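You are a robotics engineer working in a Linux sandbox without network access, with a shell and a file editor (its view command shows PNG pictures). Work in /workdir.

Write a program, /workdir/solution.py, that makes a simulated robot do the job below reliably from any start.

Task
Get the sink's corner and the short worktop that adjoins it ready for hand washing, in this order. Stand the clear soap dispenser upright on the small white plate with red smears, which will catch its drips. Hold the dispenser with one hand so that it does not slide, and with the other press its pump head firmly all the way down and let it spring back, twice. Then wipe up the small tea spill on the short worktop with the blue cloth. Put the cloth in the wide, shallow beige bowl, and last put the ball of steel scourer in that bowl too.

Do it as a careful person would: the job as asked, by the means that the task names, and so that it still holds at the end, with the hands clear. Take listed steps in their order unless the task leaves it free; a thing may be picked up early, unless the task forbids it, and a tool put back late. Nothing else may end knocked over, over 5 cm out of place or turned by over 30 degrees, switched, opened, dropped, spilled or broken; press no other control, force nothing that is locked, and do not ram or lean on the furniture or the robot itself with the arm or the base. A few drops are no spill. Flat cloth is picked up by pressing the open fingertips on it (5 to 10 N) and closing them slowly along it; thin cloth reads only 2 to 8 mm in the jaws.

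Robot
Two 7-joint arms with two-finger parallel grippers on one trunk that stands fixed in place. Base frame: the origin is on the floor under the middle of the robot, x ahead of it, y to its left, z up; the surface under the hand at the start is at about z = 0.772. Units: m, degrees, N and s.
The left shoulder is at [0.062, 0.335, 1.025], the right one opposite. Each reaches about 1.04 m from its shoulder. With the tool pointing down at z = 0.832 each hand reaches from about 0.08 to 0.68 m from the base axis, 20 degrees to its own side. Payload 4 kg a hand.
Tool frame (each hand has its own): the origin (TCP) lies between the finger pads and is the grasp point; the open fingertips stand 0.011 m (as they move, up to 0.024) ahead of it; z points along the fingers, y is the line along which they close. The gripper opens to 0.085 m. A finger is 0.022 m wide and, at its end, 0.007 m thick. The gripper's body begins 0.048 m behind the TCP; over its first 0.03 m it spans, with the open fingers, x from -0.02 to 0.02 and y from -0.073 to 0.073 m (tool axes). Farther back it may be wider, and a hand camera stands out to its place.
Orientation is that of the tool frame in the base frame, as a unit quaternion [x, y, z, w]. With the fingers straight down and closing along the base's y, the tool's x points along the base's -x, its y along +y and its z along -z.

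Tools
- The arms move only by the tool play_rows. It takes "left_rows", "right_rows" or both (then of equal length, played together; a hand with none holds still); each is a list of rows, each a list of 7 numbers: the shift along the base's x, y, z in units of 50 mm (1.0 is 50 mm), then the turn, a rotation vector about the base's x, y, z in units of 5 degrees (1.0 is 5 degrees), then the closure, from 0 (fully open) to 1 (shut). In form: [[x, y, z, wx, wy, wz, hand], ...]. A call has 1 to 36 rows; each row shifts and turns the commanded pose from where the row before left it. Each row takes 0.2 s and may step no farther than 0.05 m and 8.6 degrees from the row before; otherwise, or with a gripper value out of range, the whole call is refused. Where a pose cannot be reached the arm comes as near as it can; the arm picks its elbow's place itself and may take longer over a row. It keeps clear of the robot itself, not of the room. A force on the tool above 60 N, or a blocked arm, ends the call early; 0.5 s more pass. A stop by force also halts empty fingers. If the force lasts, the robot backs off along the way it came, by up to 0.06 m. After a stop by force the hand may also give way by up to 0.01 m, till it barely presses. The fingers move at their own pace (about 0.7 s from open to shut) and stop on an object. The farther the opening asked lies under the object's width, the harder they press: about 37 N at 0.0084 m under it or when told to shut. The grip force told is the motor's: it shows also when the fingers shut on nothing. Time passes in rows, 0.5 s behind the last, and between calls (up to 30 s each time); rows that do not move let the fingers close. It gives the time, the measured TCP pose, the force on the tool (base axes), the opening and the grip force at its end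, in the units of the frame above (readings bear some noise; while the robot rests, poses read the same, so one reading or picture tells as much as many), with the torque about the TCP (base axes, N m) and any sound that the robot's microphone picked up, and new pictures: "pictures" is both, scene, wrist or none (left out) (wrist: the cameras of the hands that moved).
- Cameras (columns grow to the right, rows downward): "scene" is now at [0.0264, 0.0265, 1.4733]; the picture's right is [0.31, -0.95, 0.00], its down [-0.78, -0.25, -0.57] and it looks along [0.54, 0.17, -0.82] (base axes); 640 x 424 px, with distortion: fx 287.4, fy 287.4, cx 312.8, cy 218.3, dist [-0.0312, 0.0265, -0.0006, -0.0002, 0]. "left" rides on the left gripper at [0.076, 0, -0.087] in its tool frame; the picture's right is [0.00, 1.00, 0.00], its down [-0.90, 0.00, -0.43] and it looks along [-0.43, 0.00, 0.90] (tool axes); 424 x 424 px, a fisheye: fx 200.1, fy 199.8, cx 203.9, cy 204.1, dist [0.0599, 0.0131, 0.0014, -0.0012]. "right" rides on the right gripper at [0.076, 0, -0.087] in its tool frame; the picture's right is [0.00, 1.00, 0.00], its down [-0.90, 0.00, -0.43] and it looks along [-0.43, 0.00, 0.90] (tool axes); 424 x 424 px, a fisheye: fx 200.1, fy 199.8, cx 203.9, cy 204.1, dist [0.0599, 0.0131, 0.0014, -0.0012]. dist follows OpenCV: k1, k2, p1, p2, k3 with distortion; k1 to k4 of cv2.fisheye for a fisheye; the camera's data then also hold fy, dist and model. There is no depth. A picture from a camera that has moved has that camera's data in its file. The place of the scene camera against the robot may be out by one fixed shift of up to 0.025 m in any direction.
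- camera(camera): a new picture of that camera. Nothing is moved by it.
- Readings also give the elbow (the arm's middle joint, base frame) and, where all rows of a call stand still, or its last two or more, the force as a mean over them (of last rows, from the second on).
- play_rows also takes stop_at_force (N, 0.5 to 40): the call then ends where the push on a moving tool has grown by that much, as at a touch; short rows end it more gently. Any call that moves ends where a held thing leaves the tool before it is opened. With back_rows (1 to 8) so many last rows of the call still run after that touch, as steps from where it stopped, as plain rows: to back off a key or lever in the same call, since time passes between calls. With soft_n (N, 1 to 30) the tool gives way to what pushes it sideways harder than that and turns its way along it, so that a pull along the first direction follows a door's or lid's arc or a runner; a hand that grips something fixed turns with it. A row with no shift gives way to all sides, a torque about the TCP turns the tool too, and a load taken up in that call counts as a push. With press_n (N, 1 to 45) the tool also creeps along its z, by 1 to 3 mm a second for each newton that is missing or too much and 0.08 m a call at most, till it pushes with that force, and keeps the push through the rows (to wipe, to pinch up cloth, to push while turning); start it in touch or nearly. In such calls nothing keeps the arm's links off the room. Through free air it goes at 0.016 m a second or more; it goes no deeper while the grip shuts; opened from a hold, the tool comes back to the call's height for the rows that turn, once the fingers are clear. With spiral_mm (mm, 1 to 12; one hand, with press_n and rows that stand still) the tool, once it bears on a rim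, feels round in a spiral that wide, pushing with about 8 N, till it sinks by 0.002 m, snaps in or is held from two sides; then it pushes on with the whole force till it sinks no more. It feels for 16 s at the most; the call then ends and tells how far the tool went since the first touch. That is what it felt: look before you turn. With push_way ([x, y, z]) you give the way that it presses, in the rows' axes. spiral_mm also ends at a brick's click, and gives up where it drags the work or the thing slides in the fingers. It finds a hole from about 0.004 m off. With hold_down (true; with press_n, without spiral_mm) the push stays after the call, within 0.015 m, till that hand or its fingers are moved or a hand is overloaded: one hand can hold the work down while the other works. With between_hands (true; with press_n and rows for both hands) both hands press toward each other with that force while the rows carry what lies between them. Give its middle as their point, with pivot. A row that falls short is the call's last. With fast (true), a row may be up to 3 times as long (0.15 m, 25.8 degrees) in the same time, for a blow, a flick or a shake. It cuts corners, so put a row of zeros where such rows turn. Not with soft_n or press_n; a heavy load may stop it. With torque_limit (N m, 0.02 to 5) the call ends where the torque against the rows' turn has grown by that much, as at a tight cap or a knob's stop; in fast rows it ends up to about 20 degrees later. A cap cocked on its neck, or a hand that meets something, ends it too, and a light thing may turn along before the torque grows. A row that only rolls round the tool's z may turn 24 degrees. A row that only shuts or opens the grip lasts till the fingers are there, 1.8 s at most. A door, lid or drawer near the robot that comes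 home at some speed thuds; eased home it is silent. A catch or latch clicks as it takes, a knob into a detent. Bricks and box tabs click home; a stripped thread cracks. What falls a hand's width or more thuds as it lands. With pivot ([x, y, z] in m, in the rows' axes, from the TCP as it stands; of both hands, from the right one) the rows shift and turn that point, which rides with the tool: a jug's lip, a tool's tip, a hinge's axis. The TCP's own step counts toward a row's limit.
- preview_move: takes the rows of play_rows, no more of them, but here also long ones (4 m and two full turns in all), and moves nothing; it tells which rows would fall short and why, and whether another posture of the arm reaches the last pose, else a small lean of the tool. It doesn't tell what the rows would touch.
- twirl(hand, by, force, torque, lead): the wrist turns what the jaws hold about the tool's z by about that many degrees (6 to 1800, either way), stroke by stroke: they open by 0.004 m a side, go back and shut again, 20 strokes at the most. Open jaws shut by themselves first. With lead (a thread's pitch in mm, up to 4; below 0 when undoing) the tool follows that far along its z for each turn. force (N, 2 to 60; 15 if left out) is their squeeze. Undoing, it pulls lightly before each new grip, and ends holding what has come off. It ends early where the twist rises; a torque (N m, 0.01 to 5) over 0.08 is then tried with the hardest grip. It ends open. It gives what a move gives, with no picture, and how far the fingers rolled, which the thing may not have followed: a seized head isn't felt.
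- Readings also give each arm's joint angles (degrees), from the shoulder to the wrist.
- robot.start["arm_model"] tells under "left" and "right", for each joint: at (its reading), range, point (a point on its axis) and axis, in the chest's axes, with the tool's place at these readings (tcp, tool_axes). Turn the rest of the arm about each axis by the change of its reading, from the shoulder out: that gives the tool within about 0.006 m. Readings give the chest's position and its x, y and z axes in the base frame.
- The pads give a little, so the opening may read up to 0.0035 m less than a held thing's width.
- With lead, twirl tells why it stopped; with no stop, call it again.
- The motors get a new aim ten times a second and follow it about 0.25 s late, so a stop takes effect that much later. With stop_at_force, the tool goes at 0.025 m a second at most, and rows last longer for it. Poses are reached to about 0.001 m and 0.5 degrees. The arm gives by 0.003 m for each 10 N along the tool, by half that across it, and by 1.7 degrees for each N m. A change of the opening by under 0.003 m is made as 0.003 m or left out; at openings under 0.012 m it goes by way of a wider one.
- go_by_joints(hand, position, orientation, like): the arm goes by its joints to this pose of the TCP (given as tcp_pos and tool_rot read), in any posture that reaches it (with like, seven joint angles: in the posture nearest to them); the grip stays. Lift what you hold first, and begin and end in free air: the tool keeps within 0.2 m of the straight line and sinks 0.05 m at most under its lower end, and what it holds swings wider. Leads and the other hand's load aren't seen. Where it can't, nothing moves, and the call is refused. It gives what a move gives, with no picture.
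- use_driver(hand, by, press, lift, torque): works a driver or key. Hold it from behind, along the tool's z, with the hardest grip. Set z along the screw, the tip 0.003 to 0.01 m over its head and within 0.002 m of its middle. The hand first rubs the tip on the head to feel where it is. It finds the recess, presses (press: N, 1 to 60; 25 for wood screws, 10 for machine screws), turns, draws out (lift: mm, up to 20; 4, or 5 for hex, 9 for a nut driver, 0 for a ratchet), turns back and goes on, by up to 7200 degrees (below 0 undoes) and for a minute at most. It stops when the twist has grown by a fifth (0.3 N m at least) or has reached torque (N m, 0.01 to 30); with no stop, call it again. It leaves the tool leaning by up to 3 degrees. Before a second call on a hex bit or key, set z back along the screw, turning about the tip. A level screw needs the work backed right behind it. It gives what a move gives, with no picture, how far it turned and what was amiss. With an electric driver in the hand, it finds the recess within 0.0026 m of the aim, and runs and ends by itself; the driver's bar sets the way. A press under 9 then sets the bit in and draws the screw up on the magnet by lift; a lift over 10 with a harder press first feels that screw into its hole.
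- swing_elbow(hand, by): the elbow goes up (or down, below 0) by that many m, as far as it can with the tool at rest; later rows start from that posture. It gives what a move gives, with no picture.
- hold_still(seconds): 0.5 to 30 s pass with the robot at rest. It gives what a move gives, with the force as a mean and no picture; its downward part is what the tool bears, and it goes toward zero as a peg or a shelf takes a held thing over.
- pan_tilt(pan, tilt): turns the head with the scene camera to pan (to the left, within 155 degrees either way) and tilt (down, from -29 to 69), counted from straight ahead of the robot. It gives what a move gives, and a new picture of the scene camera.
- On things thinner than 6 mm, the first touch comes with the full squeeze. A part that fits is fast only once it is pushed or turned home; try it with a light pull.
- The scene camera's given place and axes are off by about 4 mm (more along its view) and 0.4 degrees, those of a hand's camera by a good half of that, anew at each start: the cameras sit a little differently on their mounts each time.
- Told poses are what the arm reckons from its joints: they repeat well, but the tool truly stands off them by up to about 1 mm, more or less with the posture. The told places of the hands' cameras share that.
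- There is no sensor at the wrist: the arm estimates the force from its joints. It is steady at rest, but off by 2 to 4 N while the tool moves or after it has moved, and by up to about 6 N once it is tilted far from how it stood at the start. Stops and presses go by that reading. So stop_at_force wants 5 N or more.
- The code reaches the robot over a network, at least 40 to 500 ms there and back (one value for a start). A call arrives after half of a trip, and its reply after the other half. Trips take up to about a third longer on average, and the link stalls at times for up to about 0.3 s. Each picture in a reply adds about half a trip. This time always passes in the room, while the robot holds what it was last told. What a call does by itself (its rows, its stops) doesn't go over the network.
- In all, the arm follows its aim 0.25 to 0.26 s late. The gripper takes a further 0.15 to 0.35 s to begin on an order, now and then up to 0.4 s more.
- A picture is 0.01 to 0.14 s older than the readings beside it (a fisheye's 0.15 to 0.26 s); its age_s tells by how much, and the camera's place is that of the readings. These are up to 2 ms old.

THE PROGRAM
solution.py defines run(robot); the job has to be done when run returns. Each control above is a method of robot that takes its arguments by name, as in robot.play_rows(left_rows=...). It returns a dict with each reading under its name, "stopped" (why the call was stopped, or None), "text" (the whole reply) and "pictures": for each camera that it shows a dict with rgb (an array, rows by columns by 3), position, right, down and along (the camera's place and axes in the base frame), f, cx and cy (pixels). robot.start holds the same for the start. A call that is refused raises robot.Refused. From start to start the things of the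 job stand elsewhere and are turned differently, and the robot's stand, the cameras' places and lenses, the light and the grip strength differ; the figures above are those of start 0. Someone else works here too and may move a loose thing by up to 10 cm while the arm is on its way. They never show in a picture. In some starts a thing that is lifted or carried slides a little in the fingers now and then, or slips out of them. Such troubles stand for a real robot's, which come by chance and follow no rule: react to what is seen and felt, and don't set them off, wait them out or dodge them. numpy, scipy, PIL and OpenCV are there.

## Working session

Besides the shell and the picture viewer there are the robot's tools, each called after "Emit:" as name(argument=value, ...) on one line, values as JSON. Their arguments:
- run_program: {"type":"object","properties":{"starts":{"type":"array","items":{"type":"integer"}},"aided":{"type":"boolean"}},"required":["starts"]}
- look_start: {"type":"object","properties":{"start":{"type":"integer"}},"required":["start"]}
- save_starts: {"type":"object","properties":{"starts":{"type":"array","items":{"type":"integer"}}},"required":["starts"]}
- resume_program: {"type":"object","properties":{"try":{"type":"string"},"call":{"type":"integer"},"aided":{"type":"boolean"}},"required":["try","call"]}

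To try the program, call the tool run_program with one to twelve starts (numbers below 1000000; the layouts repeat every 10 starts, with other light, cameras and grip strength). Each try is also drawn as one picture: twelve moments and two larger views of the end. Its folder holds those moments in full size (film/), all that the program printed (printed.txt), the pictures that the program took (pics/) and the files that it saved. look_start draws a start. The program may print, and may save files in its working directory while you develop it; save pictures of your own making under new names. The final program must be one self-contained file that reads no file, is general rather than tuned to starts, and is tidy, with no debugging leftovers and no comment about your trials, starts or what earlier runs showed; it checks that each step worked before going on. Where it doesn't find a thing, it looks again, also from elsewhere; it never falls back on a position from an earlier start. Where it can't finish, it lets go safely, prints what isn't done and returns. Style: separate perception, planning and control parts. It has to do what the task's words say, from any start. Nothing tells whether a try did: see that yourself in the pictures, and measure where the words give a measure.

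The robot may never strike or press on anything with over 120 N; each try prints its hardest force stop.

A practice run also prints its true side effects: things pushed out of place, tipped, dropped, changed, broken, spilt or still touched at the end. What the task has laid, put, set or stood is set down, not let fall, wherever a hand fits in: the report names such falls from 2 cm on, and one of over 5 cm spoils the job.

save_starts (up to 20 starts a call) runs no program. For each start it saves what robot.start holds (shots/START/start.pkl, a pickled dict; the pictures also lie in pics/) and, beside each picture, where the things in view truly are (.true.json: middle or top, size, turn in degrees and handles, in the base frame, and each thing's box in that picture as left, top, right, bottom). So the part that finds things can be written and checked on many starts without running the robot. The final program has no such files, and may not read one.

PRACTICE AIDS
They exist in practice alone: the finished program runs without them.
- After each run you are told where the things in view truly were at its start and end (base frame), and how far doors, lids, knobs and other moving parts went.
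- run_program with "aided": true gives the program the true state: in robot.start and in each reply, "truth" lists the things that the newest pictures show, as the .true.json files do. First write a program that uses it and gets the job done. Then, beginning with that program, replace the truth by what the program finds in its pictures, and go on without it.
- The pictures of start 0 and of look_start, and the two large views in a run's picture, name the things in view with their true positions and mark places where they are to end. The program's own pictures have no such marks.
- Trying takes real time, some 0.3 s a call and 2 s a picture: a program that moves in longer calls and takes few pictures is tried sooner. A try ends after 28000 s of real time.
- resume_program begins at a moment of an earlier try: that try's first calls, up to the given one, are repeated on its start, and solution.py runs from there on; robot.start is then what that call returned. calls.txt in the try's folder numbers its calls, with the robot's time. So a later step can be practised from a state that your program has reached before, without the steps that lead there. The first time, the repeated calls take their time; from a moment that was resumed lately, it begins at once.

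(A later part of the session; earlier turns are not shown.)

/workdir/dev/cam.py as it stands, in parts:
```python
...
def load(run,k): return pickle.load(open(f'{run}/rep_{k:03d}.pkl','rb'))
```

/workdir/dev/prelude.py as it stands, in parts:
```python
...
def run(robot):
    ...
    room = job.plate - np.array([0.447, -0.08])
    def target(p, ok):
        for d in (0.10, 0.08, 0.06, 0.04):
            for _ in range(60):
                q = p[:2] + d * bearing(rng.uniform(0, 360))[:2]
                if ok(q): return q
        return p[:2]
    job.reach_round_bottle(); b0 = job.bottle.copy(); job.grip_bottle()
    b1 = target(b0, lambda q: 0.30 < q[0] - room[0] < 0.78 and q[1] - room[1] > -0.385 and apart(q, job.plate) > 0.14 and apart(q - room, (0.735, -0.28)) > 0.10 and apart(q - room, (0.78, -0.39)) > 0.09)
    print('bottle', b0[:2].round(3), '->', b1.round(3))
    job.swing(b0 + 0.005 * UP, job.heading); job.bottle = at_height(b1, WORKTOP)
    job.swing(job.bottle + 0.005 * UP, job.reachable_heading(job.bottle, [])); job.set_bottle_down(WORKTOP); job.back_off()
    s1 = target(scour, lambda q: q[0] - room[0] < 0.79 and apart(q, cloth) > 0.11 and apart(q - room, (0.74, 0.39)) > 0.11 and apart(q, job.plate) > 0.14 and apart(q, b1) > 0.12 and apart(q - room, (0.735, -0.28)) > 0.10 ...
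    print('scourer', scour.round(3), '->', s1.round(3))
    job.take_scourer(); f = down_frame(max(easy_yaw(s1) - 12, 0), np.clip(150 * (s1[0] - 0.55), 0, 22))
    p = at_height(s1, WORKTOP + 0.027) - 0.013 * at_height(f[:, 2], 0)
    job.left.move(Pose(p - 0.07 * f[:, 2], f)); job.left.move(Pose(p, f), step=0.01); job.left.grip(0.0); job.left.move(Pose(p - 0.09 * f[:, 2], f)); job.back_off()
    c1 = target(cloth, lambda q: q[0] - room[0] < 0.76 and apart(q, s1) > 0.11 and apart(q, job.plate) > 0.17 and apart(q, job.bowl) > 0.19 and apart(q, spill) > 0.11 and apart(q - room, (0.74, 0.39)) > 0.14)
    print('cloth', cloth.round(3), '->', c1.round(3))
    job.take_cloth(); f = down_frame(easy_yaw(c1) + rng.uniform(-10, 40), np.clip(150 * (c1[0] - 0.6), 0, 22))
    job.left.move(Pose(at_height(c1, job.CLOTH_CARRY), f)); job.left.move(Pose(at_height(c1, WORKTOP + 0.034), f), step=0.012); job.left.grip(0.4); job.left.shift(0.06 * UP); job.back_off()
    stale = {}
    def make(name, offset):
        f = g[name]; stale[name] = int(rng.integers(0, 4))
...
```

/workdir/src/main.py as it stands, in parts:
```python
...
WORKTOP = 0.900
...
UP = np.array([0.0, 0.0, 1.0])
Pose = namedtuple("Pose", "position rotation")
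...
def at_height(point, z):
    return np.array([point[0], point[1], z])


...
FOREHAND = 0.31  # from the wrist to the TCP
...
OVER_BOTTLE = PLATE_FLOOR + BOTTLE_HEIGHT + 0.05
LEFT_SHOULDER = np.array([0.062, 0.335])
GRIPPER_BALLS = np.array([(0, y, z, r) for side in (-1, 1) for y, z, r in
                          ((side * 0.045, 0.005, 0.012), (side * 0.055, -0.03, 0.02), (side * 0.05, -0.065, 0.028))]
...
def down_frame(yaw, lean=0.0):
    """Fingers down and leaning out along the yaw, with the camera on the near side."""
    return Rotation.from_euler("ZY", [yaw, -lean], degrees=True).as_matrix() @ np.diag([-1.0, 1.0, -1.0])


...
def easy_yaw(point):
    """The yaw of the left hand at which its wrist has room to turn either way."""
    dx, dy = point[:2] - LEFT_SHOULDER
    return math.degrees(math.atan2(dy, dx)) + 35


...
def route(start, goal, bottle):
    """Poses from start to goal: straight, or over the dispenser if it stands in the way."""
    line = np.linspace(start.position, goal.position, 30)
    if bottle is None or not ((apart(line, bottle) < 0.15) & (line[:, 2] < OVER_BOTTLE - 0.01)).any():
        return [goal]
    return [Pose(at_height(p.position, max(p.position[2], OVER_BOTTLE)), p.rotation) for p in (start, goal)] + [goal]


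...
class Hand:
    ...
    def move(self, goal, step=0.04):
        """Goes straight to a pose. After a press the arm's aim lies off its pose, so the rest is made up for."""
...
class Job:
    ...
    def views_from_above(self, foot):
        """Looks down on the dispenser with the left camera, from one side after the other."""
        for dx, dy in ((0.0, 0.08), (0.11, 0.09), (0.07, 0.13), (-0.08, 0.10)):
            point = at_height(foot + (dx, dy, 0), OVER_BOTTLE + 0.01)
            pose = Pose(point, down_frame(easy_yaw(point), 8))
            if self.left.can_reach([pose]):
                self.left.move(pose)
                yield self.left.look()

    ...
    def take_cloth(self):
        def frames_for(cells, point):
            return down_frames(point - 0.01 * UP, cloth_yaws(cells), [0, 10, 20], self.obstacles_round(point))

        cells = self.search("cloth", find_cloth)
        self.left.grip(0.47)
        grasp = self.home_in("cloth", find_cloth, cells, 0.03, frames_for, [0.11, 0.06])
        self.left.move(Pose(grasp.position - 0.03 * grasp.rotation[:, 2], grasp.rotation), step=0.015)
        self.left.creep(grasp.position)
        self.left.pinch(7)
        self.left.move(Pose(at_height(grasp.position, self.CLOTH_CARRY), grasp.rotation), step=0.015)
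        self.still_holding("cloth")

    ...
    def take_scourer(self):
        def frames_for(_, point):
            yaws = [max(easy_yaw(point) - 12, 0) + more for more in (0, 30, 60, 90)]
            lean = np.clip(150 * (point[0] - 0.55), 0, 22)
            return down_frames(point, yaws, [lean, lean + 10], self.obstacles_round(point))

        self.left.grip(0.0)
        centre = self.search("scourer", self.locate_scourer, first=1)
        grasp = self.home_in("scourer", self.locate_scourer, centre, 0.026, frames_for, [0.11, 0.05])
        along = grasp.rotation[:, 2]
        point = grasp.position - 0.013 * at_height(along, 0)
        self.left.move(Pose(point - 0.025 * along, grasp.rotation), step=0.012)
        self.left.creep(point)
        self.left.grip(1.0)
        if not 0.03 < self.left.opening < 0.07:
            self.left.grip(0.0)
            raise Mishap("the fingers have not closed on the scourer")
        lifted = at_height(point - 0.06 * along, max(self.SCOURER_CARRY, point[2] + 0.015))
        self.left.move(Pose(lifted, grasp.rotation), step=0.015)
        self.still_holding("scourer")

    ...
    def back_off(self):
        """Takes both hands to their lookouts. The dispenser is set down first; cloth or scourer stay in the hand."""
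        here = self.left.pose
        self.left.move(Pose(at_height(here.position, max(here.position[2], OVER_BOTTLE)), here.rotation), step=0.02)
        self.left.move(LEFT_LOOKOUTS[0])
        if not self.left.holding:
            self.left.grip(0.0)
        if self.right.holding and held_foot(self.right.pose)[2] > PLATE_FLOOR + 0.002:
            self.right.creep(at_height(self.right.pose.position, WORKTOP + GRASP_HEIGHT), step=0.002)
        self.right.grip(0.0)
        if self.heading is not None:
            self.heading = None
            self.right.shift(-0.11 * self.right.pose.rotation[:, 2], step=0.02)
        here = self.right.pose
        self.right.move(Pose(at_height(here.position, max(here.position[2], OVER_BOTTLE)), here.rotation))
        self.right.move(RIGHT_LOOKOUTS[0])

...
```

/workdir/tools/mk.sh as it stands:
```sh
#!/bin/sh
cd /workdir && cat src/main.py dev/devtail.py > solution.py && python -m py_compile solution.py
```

Emit:
run_program(starts=[3000,3002,3005,3006,3007,3009])

```text
start 3000: the program ran to its end; ended at 288 s after 241 calls; force stops 0; side effects: none; picture: runs/019_start3000/film.png
truly, at the start (base frame, m): clear soap dispenser middle [0.627, -0.197, 0.972], turned 77.0 degrees; side plate middle [0.447, -0.08, 0.91], turned -90.0 degrees; soap pump middle [0.634, -0.195, 1.056], slid to -0.0 (shut 0.0, open 0.009); blue scouring cloth middle [0.594, 0.129, 0.912], its own corners [[0.539, 0.162, 0.901], [0.561, 0.072, 0.901], [0.639, 0.106, 0.931], [0.639, 0.192, 0.901]], 94% lying open; pasta bowl middle [0.37, 0.408, 0.922], turned -170.0 degrees; steel scourer middle [0.697, 0.202, 0.912], turned -26.0 degrees
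truly, at the end (base frame, m): clear soap dispenser middle [0.445, -0.082, 0.978], turned 151.0 degrees; side plate middle [0.448, -0.08, 0.91], turned -90.0 degrees; soap pump middle [0.446, -0.074, 1.062], slid to -0.0 (shut 0.0, open 0.009); blue scouring cloth middle [0.374, 0.414, 0.916], its own corners [[0.317, 0.402, 0.907], [0.352, 0.364, 0.907], [0.429, 0.409, 0.921], [0.39, 0.484, 0.942]], 87% lying open; pasta bowl middle [0.37, 0.408, 0.922], turned -170.0 degrees; steel scourer middle [0.368, 0.421, 0.928], turned 5.0 degrees; creased paper towel middle [0.729, -0.287, 0.932], its own corners [[0.725, -0.225, 0.9], [0.762, -0.316, 0.9], [0.781, -0.339, 0.961], [0.711, -0.247, 0.973]], 29% lying open; yellow sponge middle [0.782, -0.388, 0.911]
truly, parts that move: soap pump slides from 0 (shut) to 9 (open) mm: -0 at the start, -0 to 9 on the way, -0 at the end; hot tap turns from 0 (shut) to 90 (open) degrees: 0 at the start, 0 to 0 on the way, 0 at the end; cold tap turns from 0 (shut) to 90 (open) degrees: 0 at the start, 0 to 0 on the way, 0 at the end; right pan cupboard door turns from 0 (shut) to 108 (open) degrees: 0 at the start, 0 to 0 on the way, 0 at the end; food waste caddy lid turns from 0 (shut) to 108 (open) degrees: -0 at the start, -0 to -0 on the way, -0 at the end; food waste caddy handle turns from -94 (shut) to 94 (open) degrees: -94 at the start, -94 to -94 on the way, -94 at the end; left pan cupboard door turns from 0 (shut) to 108 (open) degrees: 0 at the start, 0 to 0 on the way, 0 at the end
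bottle [ 0.626 -0.195] -> [ 0.624 -0.095]
scourer [0.693 0.195] -> [0.761 0.122]
cloth [0.592 0.12 ] -> [0.592 0.22 ]
stale {'find_bottle': 0, 'find_cloth': 2, 'find_scourer': 1}
The job is done.
t 287.8 pics 65 calls 241

start 3002: the program ran to its end; ended at 352 s after 250 calls; force stops 0; side effects: none; picture: runs/019_start3002/film.png
truly, at the start (base frame, m): clear soap dispenser middle [0.658, -0.276, 0.972], turned 113.0 degrees; side plate middle [0.447, -0.08, 0.91], turned -90.0 degrees; soap pump middle [0.663, -0.27, 1.056], slid to -0.0 (shut 0.0, open 0.009); blue scouring cloth middle [0.594, 0.129, 0.912], its own corners [[0.539, 0.162, 0.901], [0.561, 0.072, 0.901], [0.639, 0.106, 0.931], [0.639, 0.192, 0.901]], 94% lying open; pasta bowl middle [0.374, 0.413, 0.922], turned -46.0 degrees; steel scourer middle [0.775, 0.059, 0.912], turned -130.0 degrees; hot tap middle [0.705, -0.623, 1.15], turned to 0.0 degrees (shut 0.0, open 90.0)
truly, at the end (base frame, m): clear soap dispenser middle [0.448, -0.07, 0.978], turned 155.0 degrees; side plate middle [0.448, -0.08, 0.91], turned -90.0 degrees; soap pump middle [0.448, -0.062, 1.062], slid to -0.0 (shut 0.0, open 0.009); blue scouring cloth middle [0.36, 0.438, 0.92], its own corners [[0.341, 0.392, 0.913], [0.337, 0.392, 0.911], [0.384, 0.453, 0.945], [0.42, 0.468, 0.932]], 55% lying open; pasta bowl middle [0.374, 0.413, 0.922], turned -46.0 degrees; steel scourer middle [0.372, 0.407, 0.925], turned -98.0 degrees; creased paper towel middle [0.729, -0.287, 0.932], its own corners [[0.725, -0.225, 0.9], [0.762, -0.316, 0.9], [0.781, -0.339, 0.961], [0.711, -0.247, 0.973]], 29% lying open; yellow sponge middle [0.782, -0.388, 0.911]
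truly, parts that move: soap pump slides from 0 (shut) to 9 (open) mm: -0 at the start, -0 to 9 on the way, -0 at the end; hot tap turns from 0 (shut) to 90 (open) degrees: 0 at the start, 0 to 0 on the way, 0 at the end; food waste caddy handle turns from -94 (shut) to 94 (open) degrees: -94 at the start, -94 to -94 on the way, -94 at the end; right pan cupboard door turns from 0 (shut) to 108 (open) degrees: 0 at the start, 0 to 0 on the way, 0 at the end; food waste caddy lid turns from 0 (shut) to 108 (open) degrees: -0 at the start, -0 to -0 on the way, -0 at the end; left pan cupboard door turns from 0 (shut) to 108 (open) degrees: 0 at the start, 0 to 0 on the way, 0 at the end
bottle [ 0.658 -0.276] -> [ 0.677 -0.375]
scourer [0.779 0.061] -> [ 0.701 -0.003]
cloth [0.595 0.127] -> [0.576 0.225]
stale {'find_bottle': 3, 'find_cloth': 1, 'find_scourer': 1}
The job is done.
t 350.7 pics 67 calls 250

start 3005: the program crashed; ended at 66 s after 42 calls; force stops 0; side effects: scourer is still touched; picture: runs/019_start3005/film.png
truly, at the start (base frame, m): clear soap dispenser middle [0.639, -0.245, 0.972], turned 150.0 degrees; side plate middle [0.447, -0.13, 0.91], turned -90.0 degrees; soap pump middle [0.64, -0.237, 1.056], slid to -0.0 (shut 0.0, open 0.009); blue scouring cloth middle [0.594, 0.079, 0.912], its own corners [[0.539, 0.112, 0.901], [0.561, 0.022, 0.901], [0.639, 0.056, 0.931], [0.639, 0.142, 0.901]], 94% lying open; pasta bowl middle [0.353, 0.32, 0.922], turned 176.0 degrees; steel scourer middle [0.685, -0.041, 0.912], turned -109.0 degrees
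truly, at the end (base frame, m): clear soap dispenser middle [0.598, -0.336, 0.972], turned 160.0 degrees; side plate middle [0.447, -0.13, 0.91], turned -90.0 degrees; soap pump middle [0.597, -0.328, 1.056], slid to -0.0 (shut 0.0, open 0.009); blue scouring cloth middle [0.594, 0.079, 0.912], its own corners [[0.539, 0.112, 0.901], [0.561, 0.022, 0.901], [0.639, 0.056, 0.931], [0.639, 0.142, 0.901]], 94% lying open; pasta bowl middle [0.353, 0.32, 0.922], turned 176.0 degrees; steel scourer middle [0.728, -0.102, 0.978], turned -111.0 degrees; creased paper towel middle [0.729, -0.337, 0.932], its own corners [[0.725, -0.275, 0.9], [0.762, -0.366, 0.9], [0.781, -0.389, 0.961], [0.711, -0.297, 0.973]], 29% lying open; yellow sponge middle [0.782, -0.438, 0.911]
truly, parts that move: soap pump slides from 0 (shut) to 9 (open) mm: -0 at the start, -0 to -0 on the way, -0 at the end
bottle [ 0.639 -0.241] -> [ 0.599 -0.332]
scourer [ 0.682 -0.034] -> [ 0.752 -0.106]
Traceback (most recent call last):
  File "solution.py", line 1213, in run
    try: _run(Proxy())
         ~~~~^^^^^^^^^
  File "solution.py", line 1145, in run
    job.left.move(Pose(p - 0.07 * f[:, 2], f)); job.left.move(Pose(p, f), step=0.01); job.left.grip(0.0); job.left.move(Pose(p - 0.09 * f[:, 2], f)); job.back_off()
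    ~~~~~~~~~~~~~^^^^^^^^^^^^^^^^^^^^^^^^^^^^^
  File "solution.py", line 619, in move
    raise Mishap(f"the {self.side} hand does not reach {goal.position.round(2)}")
<run_path>.Mishap: the left hand does not reach [ 0.72 -0.11  0.99]

start 3006: the program ran to its end; ended at 451 s after 341 calls; force stops 0; side effects: blue cloth was laid on the spill, not wiped over it; picture: runs/019_start3006/film.png
truly, at the start (base frame, m): clear soap dispenser middle [0.428, -0.216, 0.972], turned -81.0 degrees; side plate middle [0.447, -0.03, 0.91], turned -90.0 degrees; soap pump middle [0.422, -0.221, 1.056], slid to -0.0 (shut 0.0, open 0.009); blue scouring cloth middle [0.594, 0.179, 0.912], its own corners [[0.539, 0.212, 0.901], [0.561, 0.122, 0.901], [0.639, 0.156, 0.931], [0.639, 0.242, 0.901]], 94% lying open; pasta bowl middle [0.351, 0.397, 0.922], turned -14.0 degrees; steel scourer middle [0.705, 0.065, 0.912], turned 34.0 degrees
truly, at the end (base frame, m): clear soap dispenser middle [0.375, -0.314, 0.966], turned -70.0 degrees; side plate middle [0.447, -0.03, 0.91], turned -90.0 degrees; soap pump middle [0.369, -0.335, 1.048], slid to -0.0 (shut 0.0, open 0.009); blue scouring cloth middle [0.513, 0.246, 0.909], its own corners [[0.448, 0.249, 0.905], [0.505, 0.18, 0.9], [0.564, 0.242, 0.924], [0.53, 0.324, 0.901]], 98% lying open; pasta bowl middle [0.351, 0.397, 0.922], turned -14.0 degrees; steel scourer middle [0.727, 0.161, 0.912], turned 42.0 degrees; creased paper towel middle [0.729, -0.237, 0.932], its own corners [[0.725, -0.175, 0.9], [0.762, -0.266, 0.9], [0.781, -0.289, 0.961], [0.711, -0.197, 0.973]], 29% lying open; yellow sponge middle [0.782, -0.338, 0.911]
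truly, parts that move: soap pump slides from 0 (shut) to 9 (open) mm: -0 at the start, -0 to -0 on the way, -0 at the end; hot tap turns from 0 (shut) to 90 (open) degrees: 0 at the start, 0 to 0 on the way, 0 at the end; cold tap turns from 0 (shut) to 90 (open) degrees: 0 at the start, 0 to 0 on the way, 0 at the end; food waste caddy lid turns from 0 (shut) to 108 (open) degrees: -0 at the start, -0 to -0 on the way, -0 at the end; food waste caddy handle turns from -94 (shut) to 94 (open) degrees: -94 at the start, -94 to -94 on the way, -94 at the end
bottle [ 0.427 -0.217] -> [ 0.376 -0.303]
scourer [0.703 0.064] -> [0.726 0.161]
cloth [0.594 0.175] -> [0.517 0.238]
stale {'find_bottle': 1, 'find_cloth': 1, 'find_scourer': 3}
A try to stand the dispenser on the plate ended early: the dispenser does not stay in one place.
A try to stand the dispenser on the plate ended early: the dispenser is not to be seen standing.
A try to stand the dispenser on the plate ended early: the dispenser is not to be seen standing.
A try to stand the dispenser on the plate ended early: the dispenser is not to be seen standing.
A try to stand the dispenser on the plate ended early: the dispenser is not to be seen standing.
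A try to stand the dispenser on the plate ended early: the dispenser is not to be seen standing.
Not done: stand the dispenser on the plate; press the pump twice; let go of the dispenser; wipe up the spill; put the cloth in the bowl; put the scourer in the bowl; leave all in place with the hands clear.
t 450.3 pics 127 calls 341

start 3007: the program ran to its end; ended at 330 s after 251 calls; force stops 0; side effects: none; picture: runs/019_start3007/film.png
truly, at the start (base frame, m): clear soap dispenser middle [0.524, -0.19, 0.972], turned -105.0 degrees; side plate middle [0.447, -0.03, 0.91], turned -90.0 degrees; soap pump middle [0.516, -0.192, 1.056], slid to -0.0 (shut 0.0, open 0.009); blue scouring cloth middle [0.594, 0.179, 0.912], its own corners [[0.539, 0.212, 0.901], [0.561, 0.122, 0.901], [0.639, 0.156, 0.931], [0.639, 0.242, 0.901]], 94% lying open; pasta bowl middle [0.376, 0.433, 0.922], turned -127.0 degrees; steel scourer middle [0.741, 0.174, 0.912], turned 169.0 degrees
truly, at the end (base frame, m): clear soap dispenser middle [0.448, -0.028, 0.978], turned -179.0 degrees; side plate middle [0.448, -0.03, 0.91], turned -90.0 degrees; soap pump middle [0.445, -0.021, 1.062], slid to -0.0 (shut 0.0, open 0.009); blue scouring cloth middle [0.372, 0.445, 0.917], its own corners [[0.312, 0.449, 0.927], [0.353, 0.387, 0.906], [0.419, 0.434, 0.93], [0.401, 0.512, 0.946]], 91% lying open; pasta bowl middle [0.376, 0.433, 0.922], turned -127.0 degrees; steel scourer middle [0.378, 0.429, 0.925], turned -144.0 degrees; creased paper towel middle [0.729, -0.237, 0.932], its own corners [[0.725, -0.175, 0.9], [0.762, -0.266, 0.9], [0.781, -0.289, 0.961], [0.711, -0.197, 0.973]], 29% lying open; yellow sponge middle [0.782, -0.338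, 0.911]
truly, parts that move: soap pump slides from 0 (shut) to 9 (open) mm: -0 at the start, -0 to 9 on the way, -0 at the end; hot tap turns from 0 (shut) to 90 (open) degrees: 0 at the start, 0 to 0 on the way, 0 at the end; swivel spout turns from 0 (shut) to 80 (open) degrees: 0 at the start, 0 to 0 on the way, 0 at the end; cold tap turns from 0 (shut) to 90 (open) degrees: 0 at the start, 0 to 0 on the way, 0 at the end; food waste caddy handle turns from -94 (shut) to 94 (open) degrees: -94 at the start, -94 to -94 on the way, -94 at the end; right pan cupboard door turns from 0 (shut) to 108 (open) degrees: 0 at the start, 0 to 0 on the way, 0 at the end; food waste caddy lid turns from 0 (shut) to 108 (open) degrees: -0 at the start, -0 to -0 on the way, -0 at the end; left pan cupboard door turns from 0 (shut) to 108 (open) degrees: 0 at the start, 0 to 0 on the way, 0 at the end
bottle [ 0.524 -0.19 ] -> [ 0.623 -0.191]
scourer [0.741 0.176] -> [0.761 0.078]
cloth [0.594 0.178] -> [0.598 0.278]
stale {'find_bottle': 0, 'find_cloth': 3, 'find_scourer': 1}
The job is done.
t 329.5 pics 67 calls 251

start 3009: the program crashed; ended at 101 s after 65 calls; force stops 0; side effects: blue cloth was laid on the spill, not wiped over it; picture: runs/019_start3009/film.png
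truly, at the start (base frame, m): clear soap dispenser middle [0.586, -0.261, 0.972], turned -162.0 degrees; side plate middle [0.447, -0.08, 0.91], turned -90.0 degrees; soap pump middle [0.581, -0.256, 1.056], slid to -0.0 (shut 0.0, open 0.009); blue scouring cloth middle [0.594, 0.129, 0.912], its own corners [[0.539, 0.162, 0.901], [0.561, 0.072, 0.901], [0.639, 0.106, 0.931], [0.639, 0.192, 0.901]], 94% lying open; pasta bowl middle [0.398, 0.391, 0.922], turned -5.0 degrees; steel scourer middle [0.773, 0.112, 0.912], turned 121.0 degrees
truly, at the end (base frame, m): clear soap dispenser middle [0.487, -0.277, 0.972], turned -143.0 degrees; side plate middle [0.447, -0.08, 0.91], turned -90.0 degrees; soap pump middle [0.48, -0.274, 1.056], slid to -0.0 (shut 0.0, open 0.009); blue scouring cloth middle [0.61, 0.029, 0.909], its own corners [[0.57, 0.079, 0.905], [0.556, -0.007, 0.9], [0.641, -0.013, 0.924], [0.681, 0.067, 0.901]], 97% lying open; pasta bowl middle [0.398, 0.391, 0.922], turned -5.0 degrees; steel scourer middle [0.741, 0.203, 0.912], turned 128.0 degrees; creased paper towel middle [0.729, -0.287, 0.932], its own corners [[0.725, -0.225, 0.9], [0.762, -0.316, 0.9], [0.781, -0.339, 0.961], [0.711, -0.247, 0.973]], 29% lying open; yellow sponge middle [0.782, -0.388, 0.911]; coffee pot middle [0.74, 0.39, 1.0], turned -120.0 degrees
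truly, parts that move: soap pump slides from 0 (shut) to 9 (open) mm: -0 at the start, -0 to -0 on the way, -0 at the end; hot tap turns from 0 (shut) to 90 (open) degrees: 0 at the start, 0 to 0 on the way, 0 at the end; swivel spout turns from 0 (shut) to 80 (open) degrees: 0 at the start, 0 to 0 on the way, 0 at the end; cold tap turns from 0 (shut) to 90 (open) degrees: 0 at the start, 0 to 0 on the way, 0 at the end
bottle [ 0.586 -0.261] -> [ 0.487 -0.278]
scourer [0.778 0.11 ] -> [0.747 0.205]
cloth [0.594 0.125] -> [0.607 0.026]
Traceback (most recent call last):
  File "solution.py", line 1213, in run
    try: _run(Proxy())
         ~~~~^^^^^^^^^
  File "solution.py", line 1149, in run
    job.left.move(Pose(at_height(c1, job.CLOTH_CARRY), f)); job.left.move(Pose(at_height(c1, WORKTOP + 0.034), f), step=0.012); job.left.grip(0.4); job.left.shift(0.06 * UP); job.back_off()
                                                                                                                                                                               ~~~~~~~~~~~~^^
  File "solution.py", line 1209, in w
    try: return f(s, *a, **k)
                ~^^^^^^^^^^^^
  File "solution.py", line 1068, in back_off
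    self.left.move(Pose(at_height(here.position, max(here.position[2], OVER_BOTTLE)), here.rotation), step=0.02)
    ~~~~~~~~~~~~~~^^^^^^^^^^^^^^^^^^^^^^^^^^^^^^^^^^^^^^^^^^^^^^^^^^^^^^^^^^^^^^^^^^^^^^^^^^^^^^^^^^^^^^^^^^^^^^
  File "solution.py", line 619, in move
    raise Mishap(f"the {self.side} hand does not reach {goal.position.round(2)}")
<run_path>.Mishap: the left hand does not reach [0.61 0.03 1.12]
```

View /workdir/runs/019_start3009/film.png

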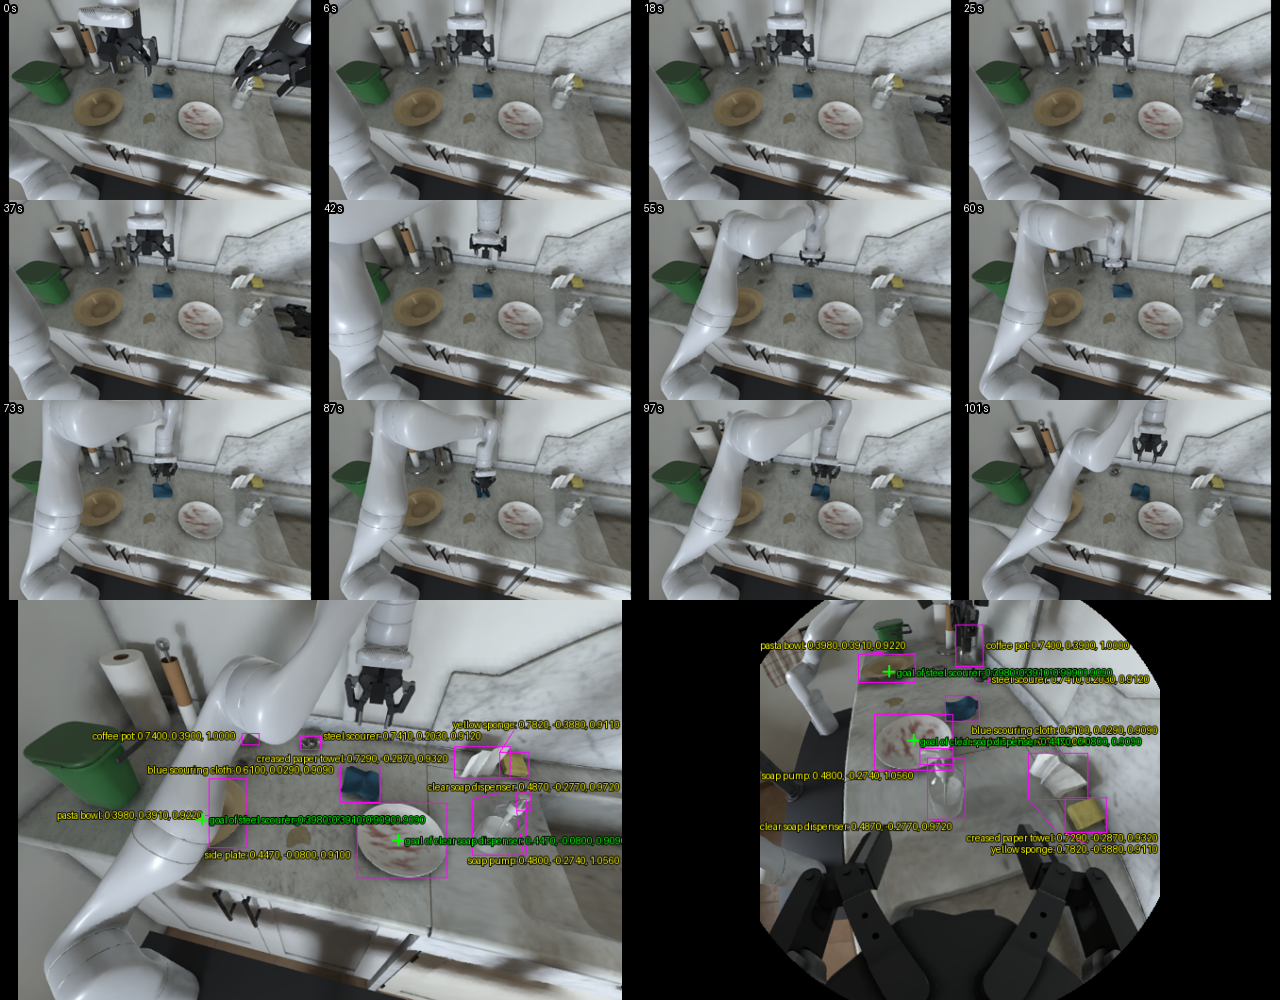

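```bash
cd /workdir && tail -32 runs/019_start3009/log.txt | head -18 | cut -c1-170; grep -E "find_bottle|MISHAP" runs/019_start3006/log.txt | head -30 | cut -c1-120; python - <<'E'
import pickle
r=pickle.load(open('runs/019_start3009/rep_001.pkl','rb'))
import json
d=pickle.load(open('shots/2000/start.pkl','rb'))
print({k:(v if k!='pictures' else None) for k,v in d['arm_model']['left'].items()} if isinstance(d['arm_model']['left'],dict) else d['arm_model']['left'])
E
```

```text
  72.9 c53   find_cloth cells2257@[0.593  0.1238]
  75.0 c54    L 4  [0.593, 0.1235, 0.9594] w 0.0453 F [-0.7, -0.5, -0.2] q [22, 40, 2, 65, -1, 76, 141] 
  77.3 c55    L 8 {'stop_at_force': 8} [0.5931, 0.1239, 0.93] w 0.0453 F [-1.4, 0.1, 0.3] q [22, 41, 2, 68, -1, 71, 141] 
  86.9 c56    L 18 {'press_n': 7} [0.5947, 0.123, 0.9254] w 0.0068 F [-1.7, -0.3, 7.3] q [22, 41, 1, 69, -1, 70, 141] 
  89.1 c57    L 7  [0.5914, 0.1243, 0.9985] w 0.0068 F [-0.4, 0.1, -1.0] q [21, 38, 0, 60, 0, 82, 141] 
  90.2 c58    L 2  [0.5929, 0.1238, 1.0056] w 0.0068 F [-0.7, 0.0, -1.6] q [21, 38, 0, 59, 0, 83, 140] 
  91.9 c59    L 4  [0.6064, 0.0257, 1.0051] w 0.0068 F [-0.7, 0.3, -1.4] q [28, 47, -4, 43, 4, 90, 150] 
  94.1 c60    L 7  [0.6075, 0.0257, 0.9342] w 0.0068 F [-2.1, -0.4, -0.5] q [28, 48, -3, 54, 3, 77, 150] 
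  95.7 c61    L 1  [0.6075, 0.0257, 0.9337] w 0.0508 F [-1.9, -0.4, -0.8] q [28, 48, -3, 54, 3, 77, 150] 
  97.0 c62    L 3  [0.6074, 0.0258, 0.9943] w 0.0508 F [-1.0, 0.3, -0.2] q [28, 47, -4, 45, 3, 87, 150] 
  97.0 c62 == back_off
  99.2 c63    L 8  [0.607, 0.0261, 1.1114] w 0.0508 F [-1.8, -1.0, -0.8] q [29, 55, -4, 5, 4, 118, 151] 
 100.2 c64    L 2  [0.607, 0.0261, 1.1115] w 0.0508 F [-1.8, -1.1, -1.2] q [29, 56, -4, 5, 4, 119, 151] 
 101.2 c65    L 2  [0.6061, 0.0259, 1.1133] w 0.0508 F [-1.5, -1.0, -2.0] q [29, 54, -3, 6, 4, 118, 151] 
 101.2 c65 !! MISHAP back_off the left hand does not reach [0.61 0.03 1.12]
 101.2 c65 Traceback (most recent call last):
  File "solution.py", line 1213, in run
    try: _run(Proxy())
  13.8 c10   find_bottle [ 0.425  -0.2095  0.9   ]
  17.1 c13   find_bottle [ 0.426 -0.214  0.9  ]
  19.5 c15   find_bottle [ 0.4265 -0.215   0.9   ]
  21.9 c17   find_bottle [ 0.427 -0.217  0.9  ]
 110.8 c68   find_bottle None
 114.2 c70   find_bottle None
 117.2 c72   find_bottle None
 117.2 c73   find_bottle None
 121.5 c75   find_bottle [0.502  0.0225 0.9   ]
 126.2 c78   find_bottle None
 128.8 c81   find_bottle None
 132.8 c85   find_bottle [0.5486 0.2333 0.9   ]
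 135.2 c88   find_bottle [0.5011 0.2348 0.9   ]
 138.1 c91   find_bottle [0.4631 0.0578 0.9   ]
 140.8 c94   find_bottle None
 143.2 c97   find_bottle [0.3946 0.0303 0.9   ]
 145.9 c100   find_bottle [0.4961 0.0398 0.9   ]
 148.4 c103   find_bottle None
 151.3 c106   find_bottle None
 153.6 c109   find_bottle None
 156.3 c112   find_bottle None
 159.0 c115   find_bottle [0.5081 0.0303 0.9   ]
 161.7 c118   find_bottle [0.4946 0.0463 0.9   ]
 163.9 c120   find_bottle [0.4546 0.1753 0.9   ]
 166.6 c123   find_bottle None
 169.2 c126   find_bottle [0.5086 0.0338 0.9   ]
 171.7 c129   find_bottle [0.4941 0.0473 0.9   ]
 174.1 c131   find_bottle None
 176.9 c134   find_bottle None
 179.7 c137   find_bottle [0.5086 0.0328 0.9   ]
{'at': [81.74, -5.85, 49.12, 77.66, 4.53, 106.15, 148.51], 'range': [[-175.0, 175.0], [-126.0, 126.0], [-175.0, 175.0], [2.0, 145.0], [-175.0, 175.0], [-117.0, 117.0], [-175.0, 175.0]], 'point': [[0.06, 0.33, -0.1284], [0.0653, 0.3308, 0.0], [0.0686, 0.3529, 0.2093], [0.062, 0.3688, 0.4191], [0.2293, 0.2588, 0.4774], [0.316, 0.2055, 0.5069], [0.3157, 0.2053, 0.3394]], 'axis': [[0.0, 0.0, -1.0], [0.9896, 0.1437, 0.0], [-0.0146, 0.1009, 0.9948], [0.5397, 0.8383, -0.0771], [0.8192, -0.5018, 0.2778], [0.5227, 0.8525, -0.0012], [-0.001, -0.0008, -1.0]], 'slides': [False, False, False, False, False, False, False], 'tcp': [0.3156, 0.2052, 0.1974], 'tool_axes': [[-1.0, 0.0003, 0.001], [0.0003, 1.0, -0.0008], [-0.001, -0.0008, -1.0]]}
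```

```bash
cd /workdir && python - <<'E'
s=open('src/main.py').read()
def rep(old,new):
    global s
    assert s.count(old)==1,(s.count(old),old); s=s.replace(old,new)
rep('''LEFT_SHOULDER = np.array([0.062, 0.335])
''','''LEFT_SHOULDER, ARM_REACH = np.array([0.062, 0.335, 1.025]), 0.71  # the reach is that of the wrist
''')
rep('''    dx, dy = point[:2] - LEFT_SHOULDER
    return math.degrees(math.atan2(dy, dx)) + 35
''','''    dx, dy = point[:2] - LEFT_SHOULDER[:2]
    return math.degrees(math.atan2(dy, dx)) + 35


def raised(pose, z):
    """A pose of the left hand lifted to a height at least, and leaning out as far as the arm's reach calls for."""
    position = at_height(pose.position, max(pose.position[2], z))
    axis = np.cross(position - LEFT_SHOULDER, UP)
    for lean in range(0, 46, 3):
        rotation = Rotation.from_rotvec(lean * axis / np.linalg.norm(axis), degrees=True).as_matrix() @ pose.rotation
        if np.linalg.norm(position - FOREHAND * rotation[:, 2] - LEFT_SHOULDER) < ARM_REACH:
            break
    return Pose(position, rotation)
''')
rep('''    return [Pose(at_height(p.position, max(p.position[2], OVER_BOTTLE)), p.rotation) for p in (start, goal)] + [goal]
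''','''    return [raised(start, OVER_BOTTLE), raised(goal, OVER_BOTTLE), goal]
''')
rep('''            point = at_height(foot + (dx, dy, 0), OVER_BOTTLE + 0.01)
            pose = Pose(point, down_frame(easy_yaw(point), 8))
''','''            point = foot + (dx, dy, 0)
            pose = raised(Pose(point, down_frame(easy_yaw(point), 8)), OVER_BOTTLE + 0.01)
''')
rep('''        self.left.move(Pose(at_height(grasp.position, self.CLOTH_CARRY), grasp.rotation), step=0.015)
''','''        self.left.move(raised(grasp, self.CLOTH_CARRY), step=0.015)
''')
rep('''        lifted = at_height(point - 0.06 * along, max(self.SCOURER_CARRY, point[2] + 0.015))
        self.left.move(Pose(lifted, grasp.rotation), step=0.015)
''','''        self.left.move(raised(Pose(point - 0.06 * along, grasp.rotation), self.SCOURER_CARRY), step=0.015)
''')
rep('''        here = self.left.pose
        self.left.move(Pose(at_height(here.position, max(here.position[2], OVER_BOTTLE)), here.rotation), step=0.02)
''','''        self.left.move(raised(self.left.pose, OVER_BOTTLE), step=0.02)
''')
open('src/main.py','w').write(s)
p=open('dev/prelude.py').read()
p=p.replace("q[1] - room[1] > -0.385","q[1] - room[1] > (-0.385 if q[0] - room[0] > 0.66 else -0.325)")
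p=p.replace("p = at_height(s1, WORKTOP + 0.027) - 0.013","f = raised(Pose(at_height(s1, 0.93), f), 1.0).rotation; p = at_height(s1, WORKTOP + 0.027) - 0.013")
open('dev/prelude.py','w').write(p)
E
cat > dev/dropper.py <<'E'


# ===== development: let the cloth and the scourer fall on the way =====
_job_run = run
def run(robot):
    rng = np.random.default_rng(int(np.asarray(robot.start['pictures']['scene']['rgb']).sum()) % 100000)
    state = dict(phase=None, w=0.08)
    plan = {'wipe': int(rng.integers(0, 6)), 'cloth': 0, 'scourer': 0}
    for name, phase in (('wipe_spill', 'wipe'), ('put_cloth_in_bowl', 'cloth'), ('put_scourer_in_bowl', 'scourer')):
        def wrapm(f, phase):
            def w(s): state['phase'] = phase; return f(s)
            return w
        setattr(Job, name, wrapm(getattr(Job, name), phase))
    class Dropper:
        start = robot.start; Refused = robot.Refused
        def __getattr__(s, n): return getattr(robot, n)
        def play_rows(s, **kw):
            rows = kw.get('left_rows'); ph = state['phase']
            if rows and ph in plan and rows[0][6] == 1 and 0.001 < state['w'] < 0.07 and len(rows) >= 4 and 'press_n' not in kw and abs(rows[0][0]) + abs(rows[0][1]) > 0.3:
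                plan[ph] -= 1
                if plan[ph] < 0:
                    del plan[ph]; k = int(rng.integers(1, len(rows) - 1))
                    r = robot.play_rows(left_rows=rows[:k] + [[0] * 6 + [1]], pictures='none'); print('drop', ph, r['left_tcp_pos'])
                    robot.play_rows(left_rows=[[0] * 6 + [0.1 if ph == 'scourer' else 0.5]] * 5, pictures='none')
                    r = robot.play_rows(left_rows=[[0] * 6 + [1]], pictures='none'); state['w'] = r['left_width']
                    return dict(r, stopped='the held thing left the tool')
            r = robot.play_rows(**kw); state['w'] = r['left_width']
            return r
    _job_run(Dropper())
E
cat src/main.py dev/dropper.py dev/devtail.py > solution.py && python -m py_compile solution.py
```

```text
(no output)
```

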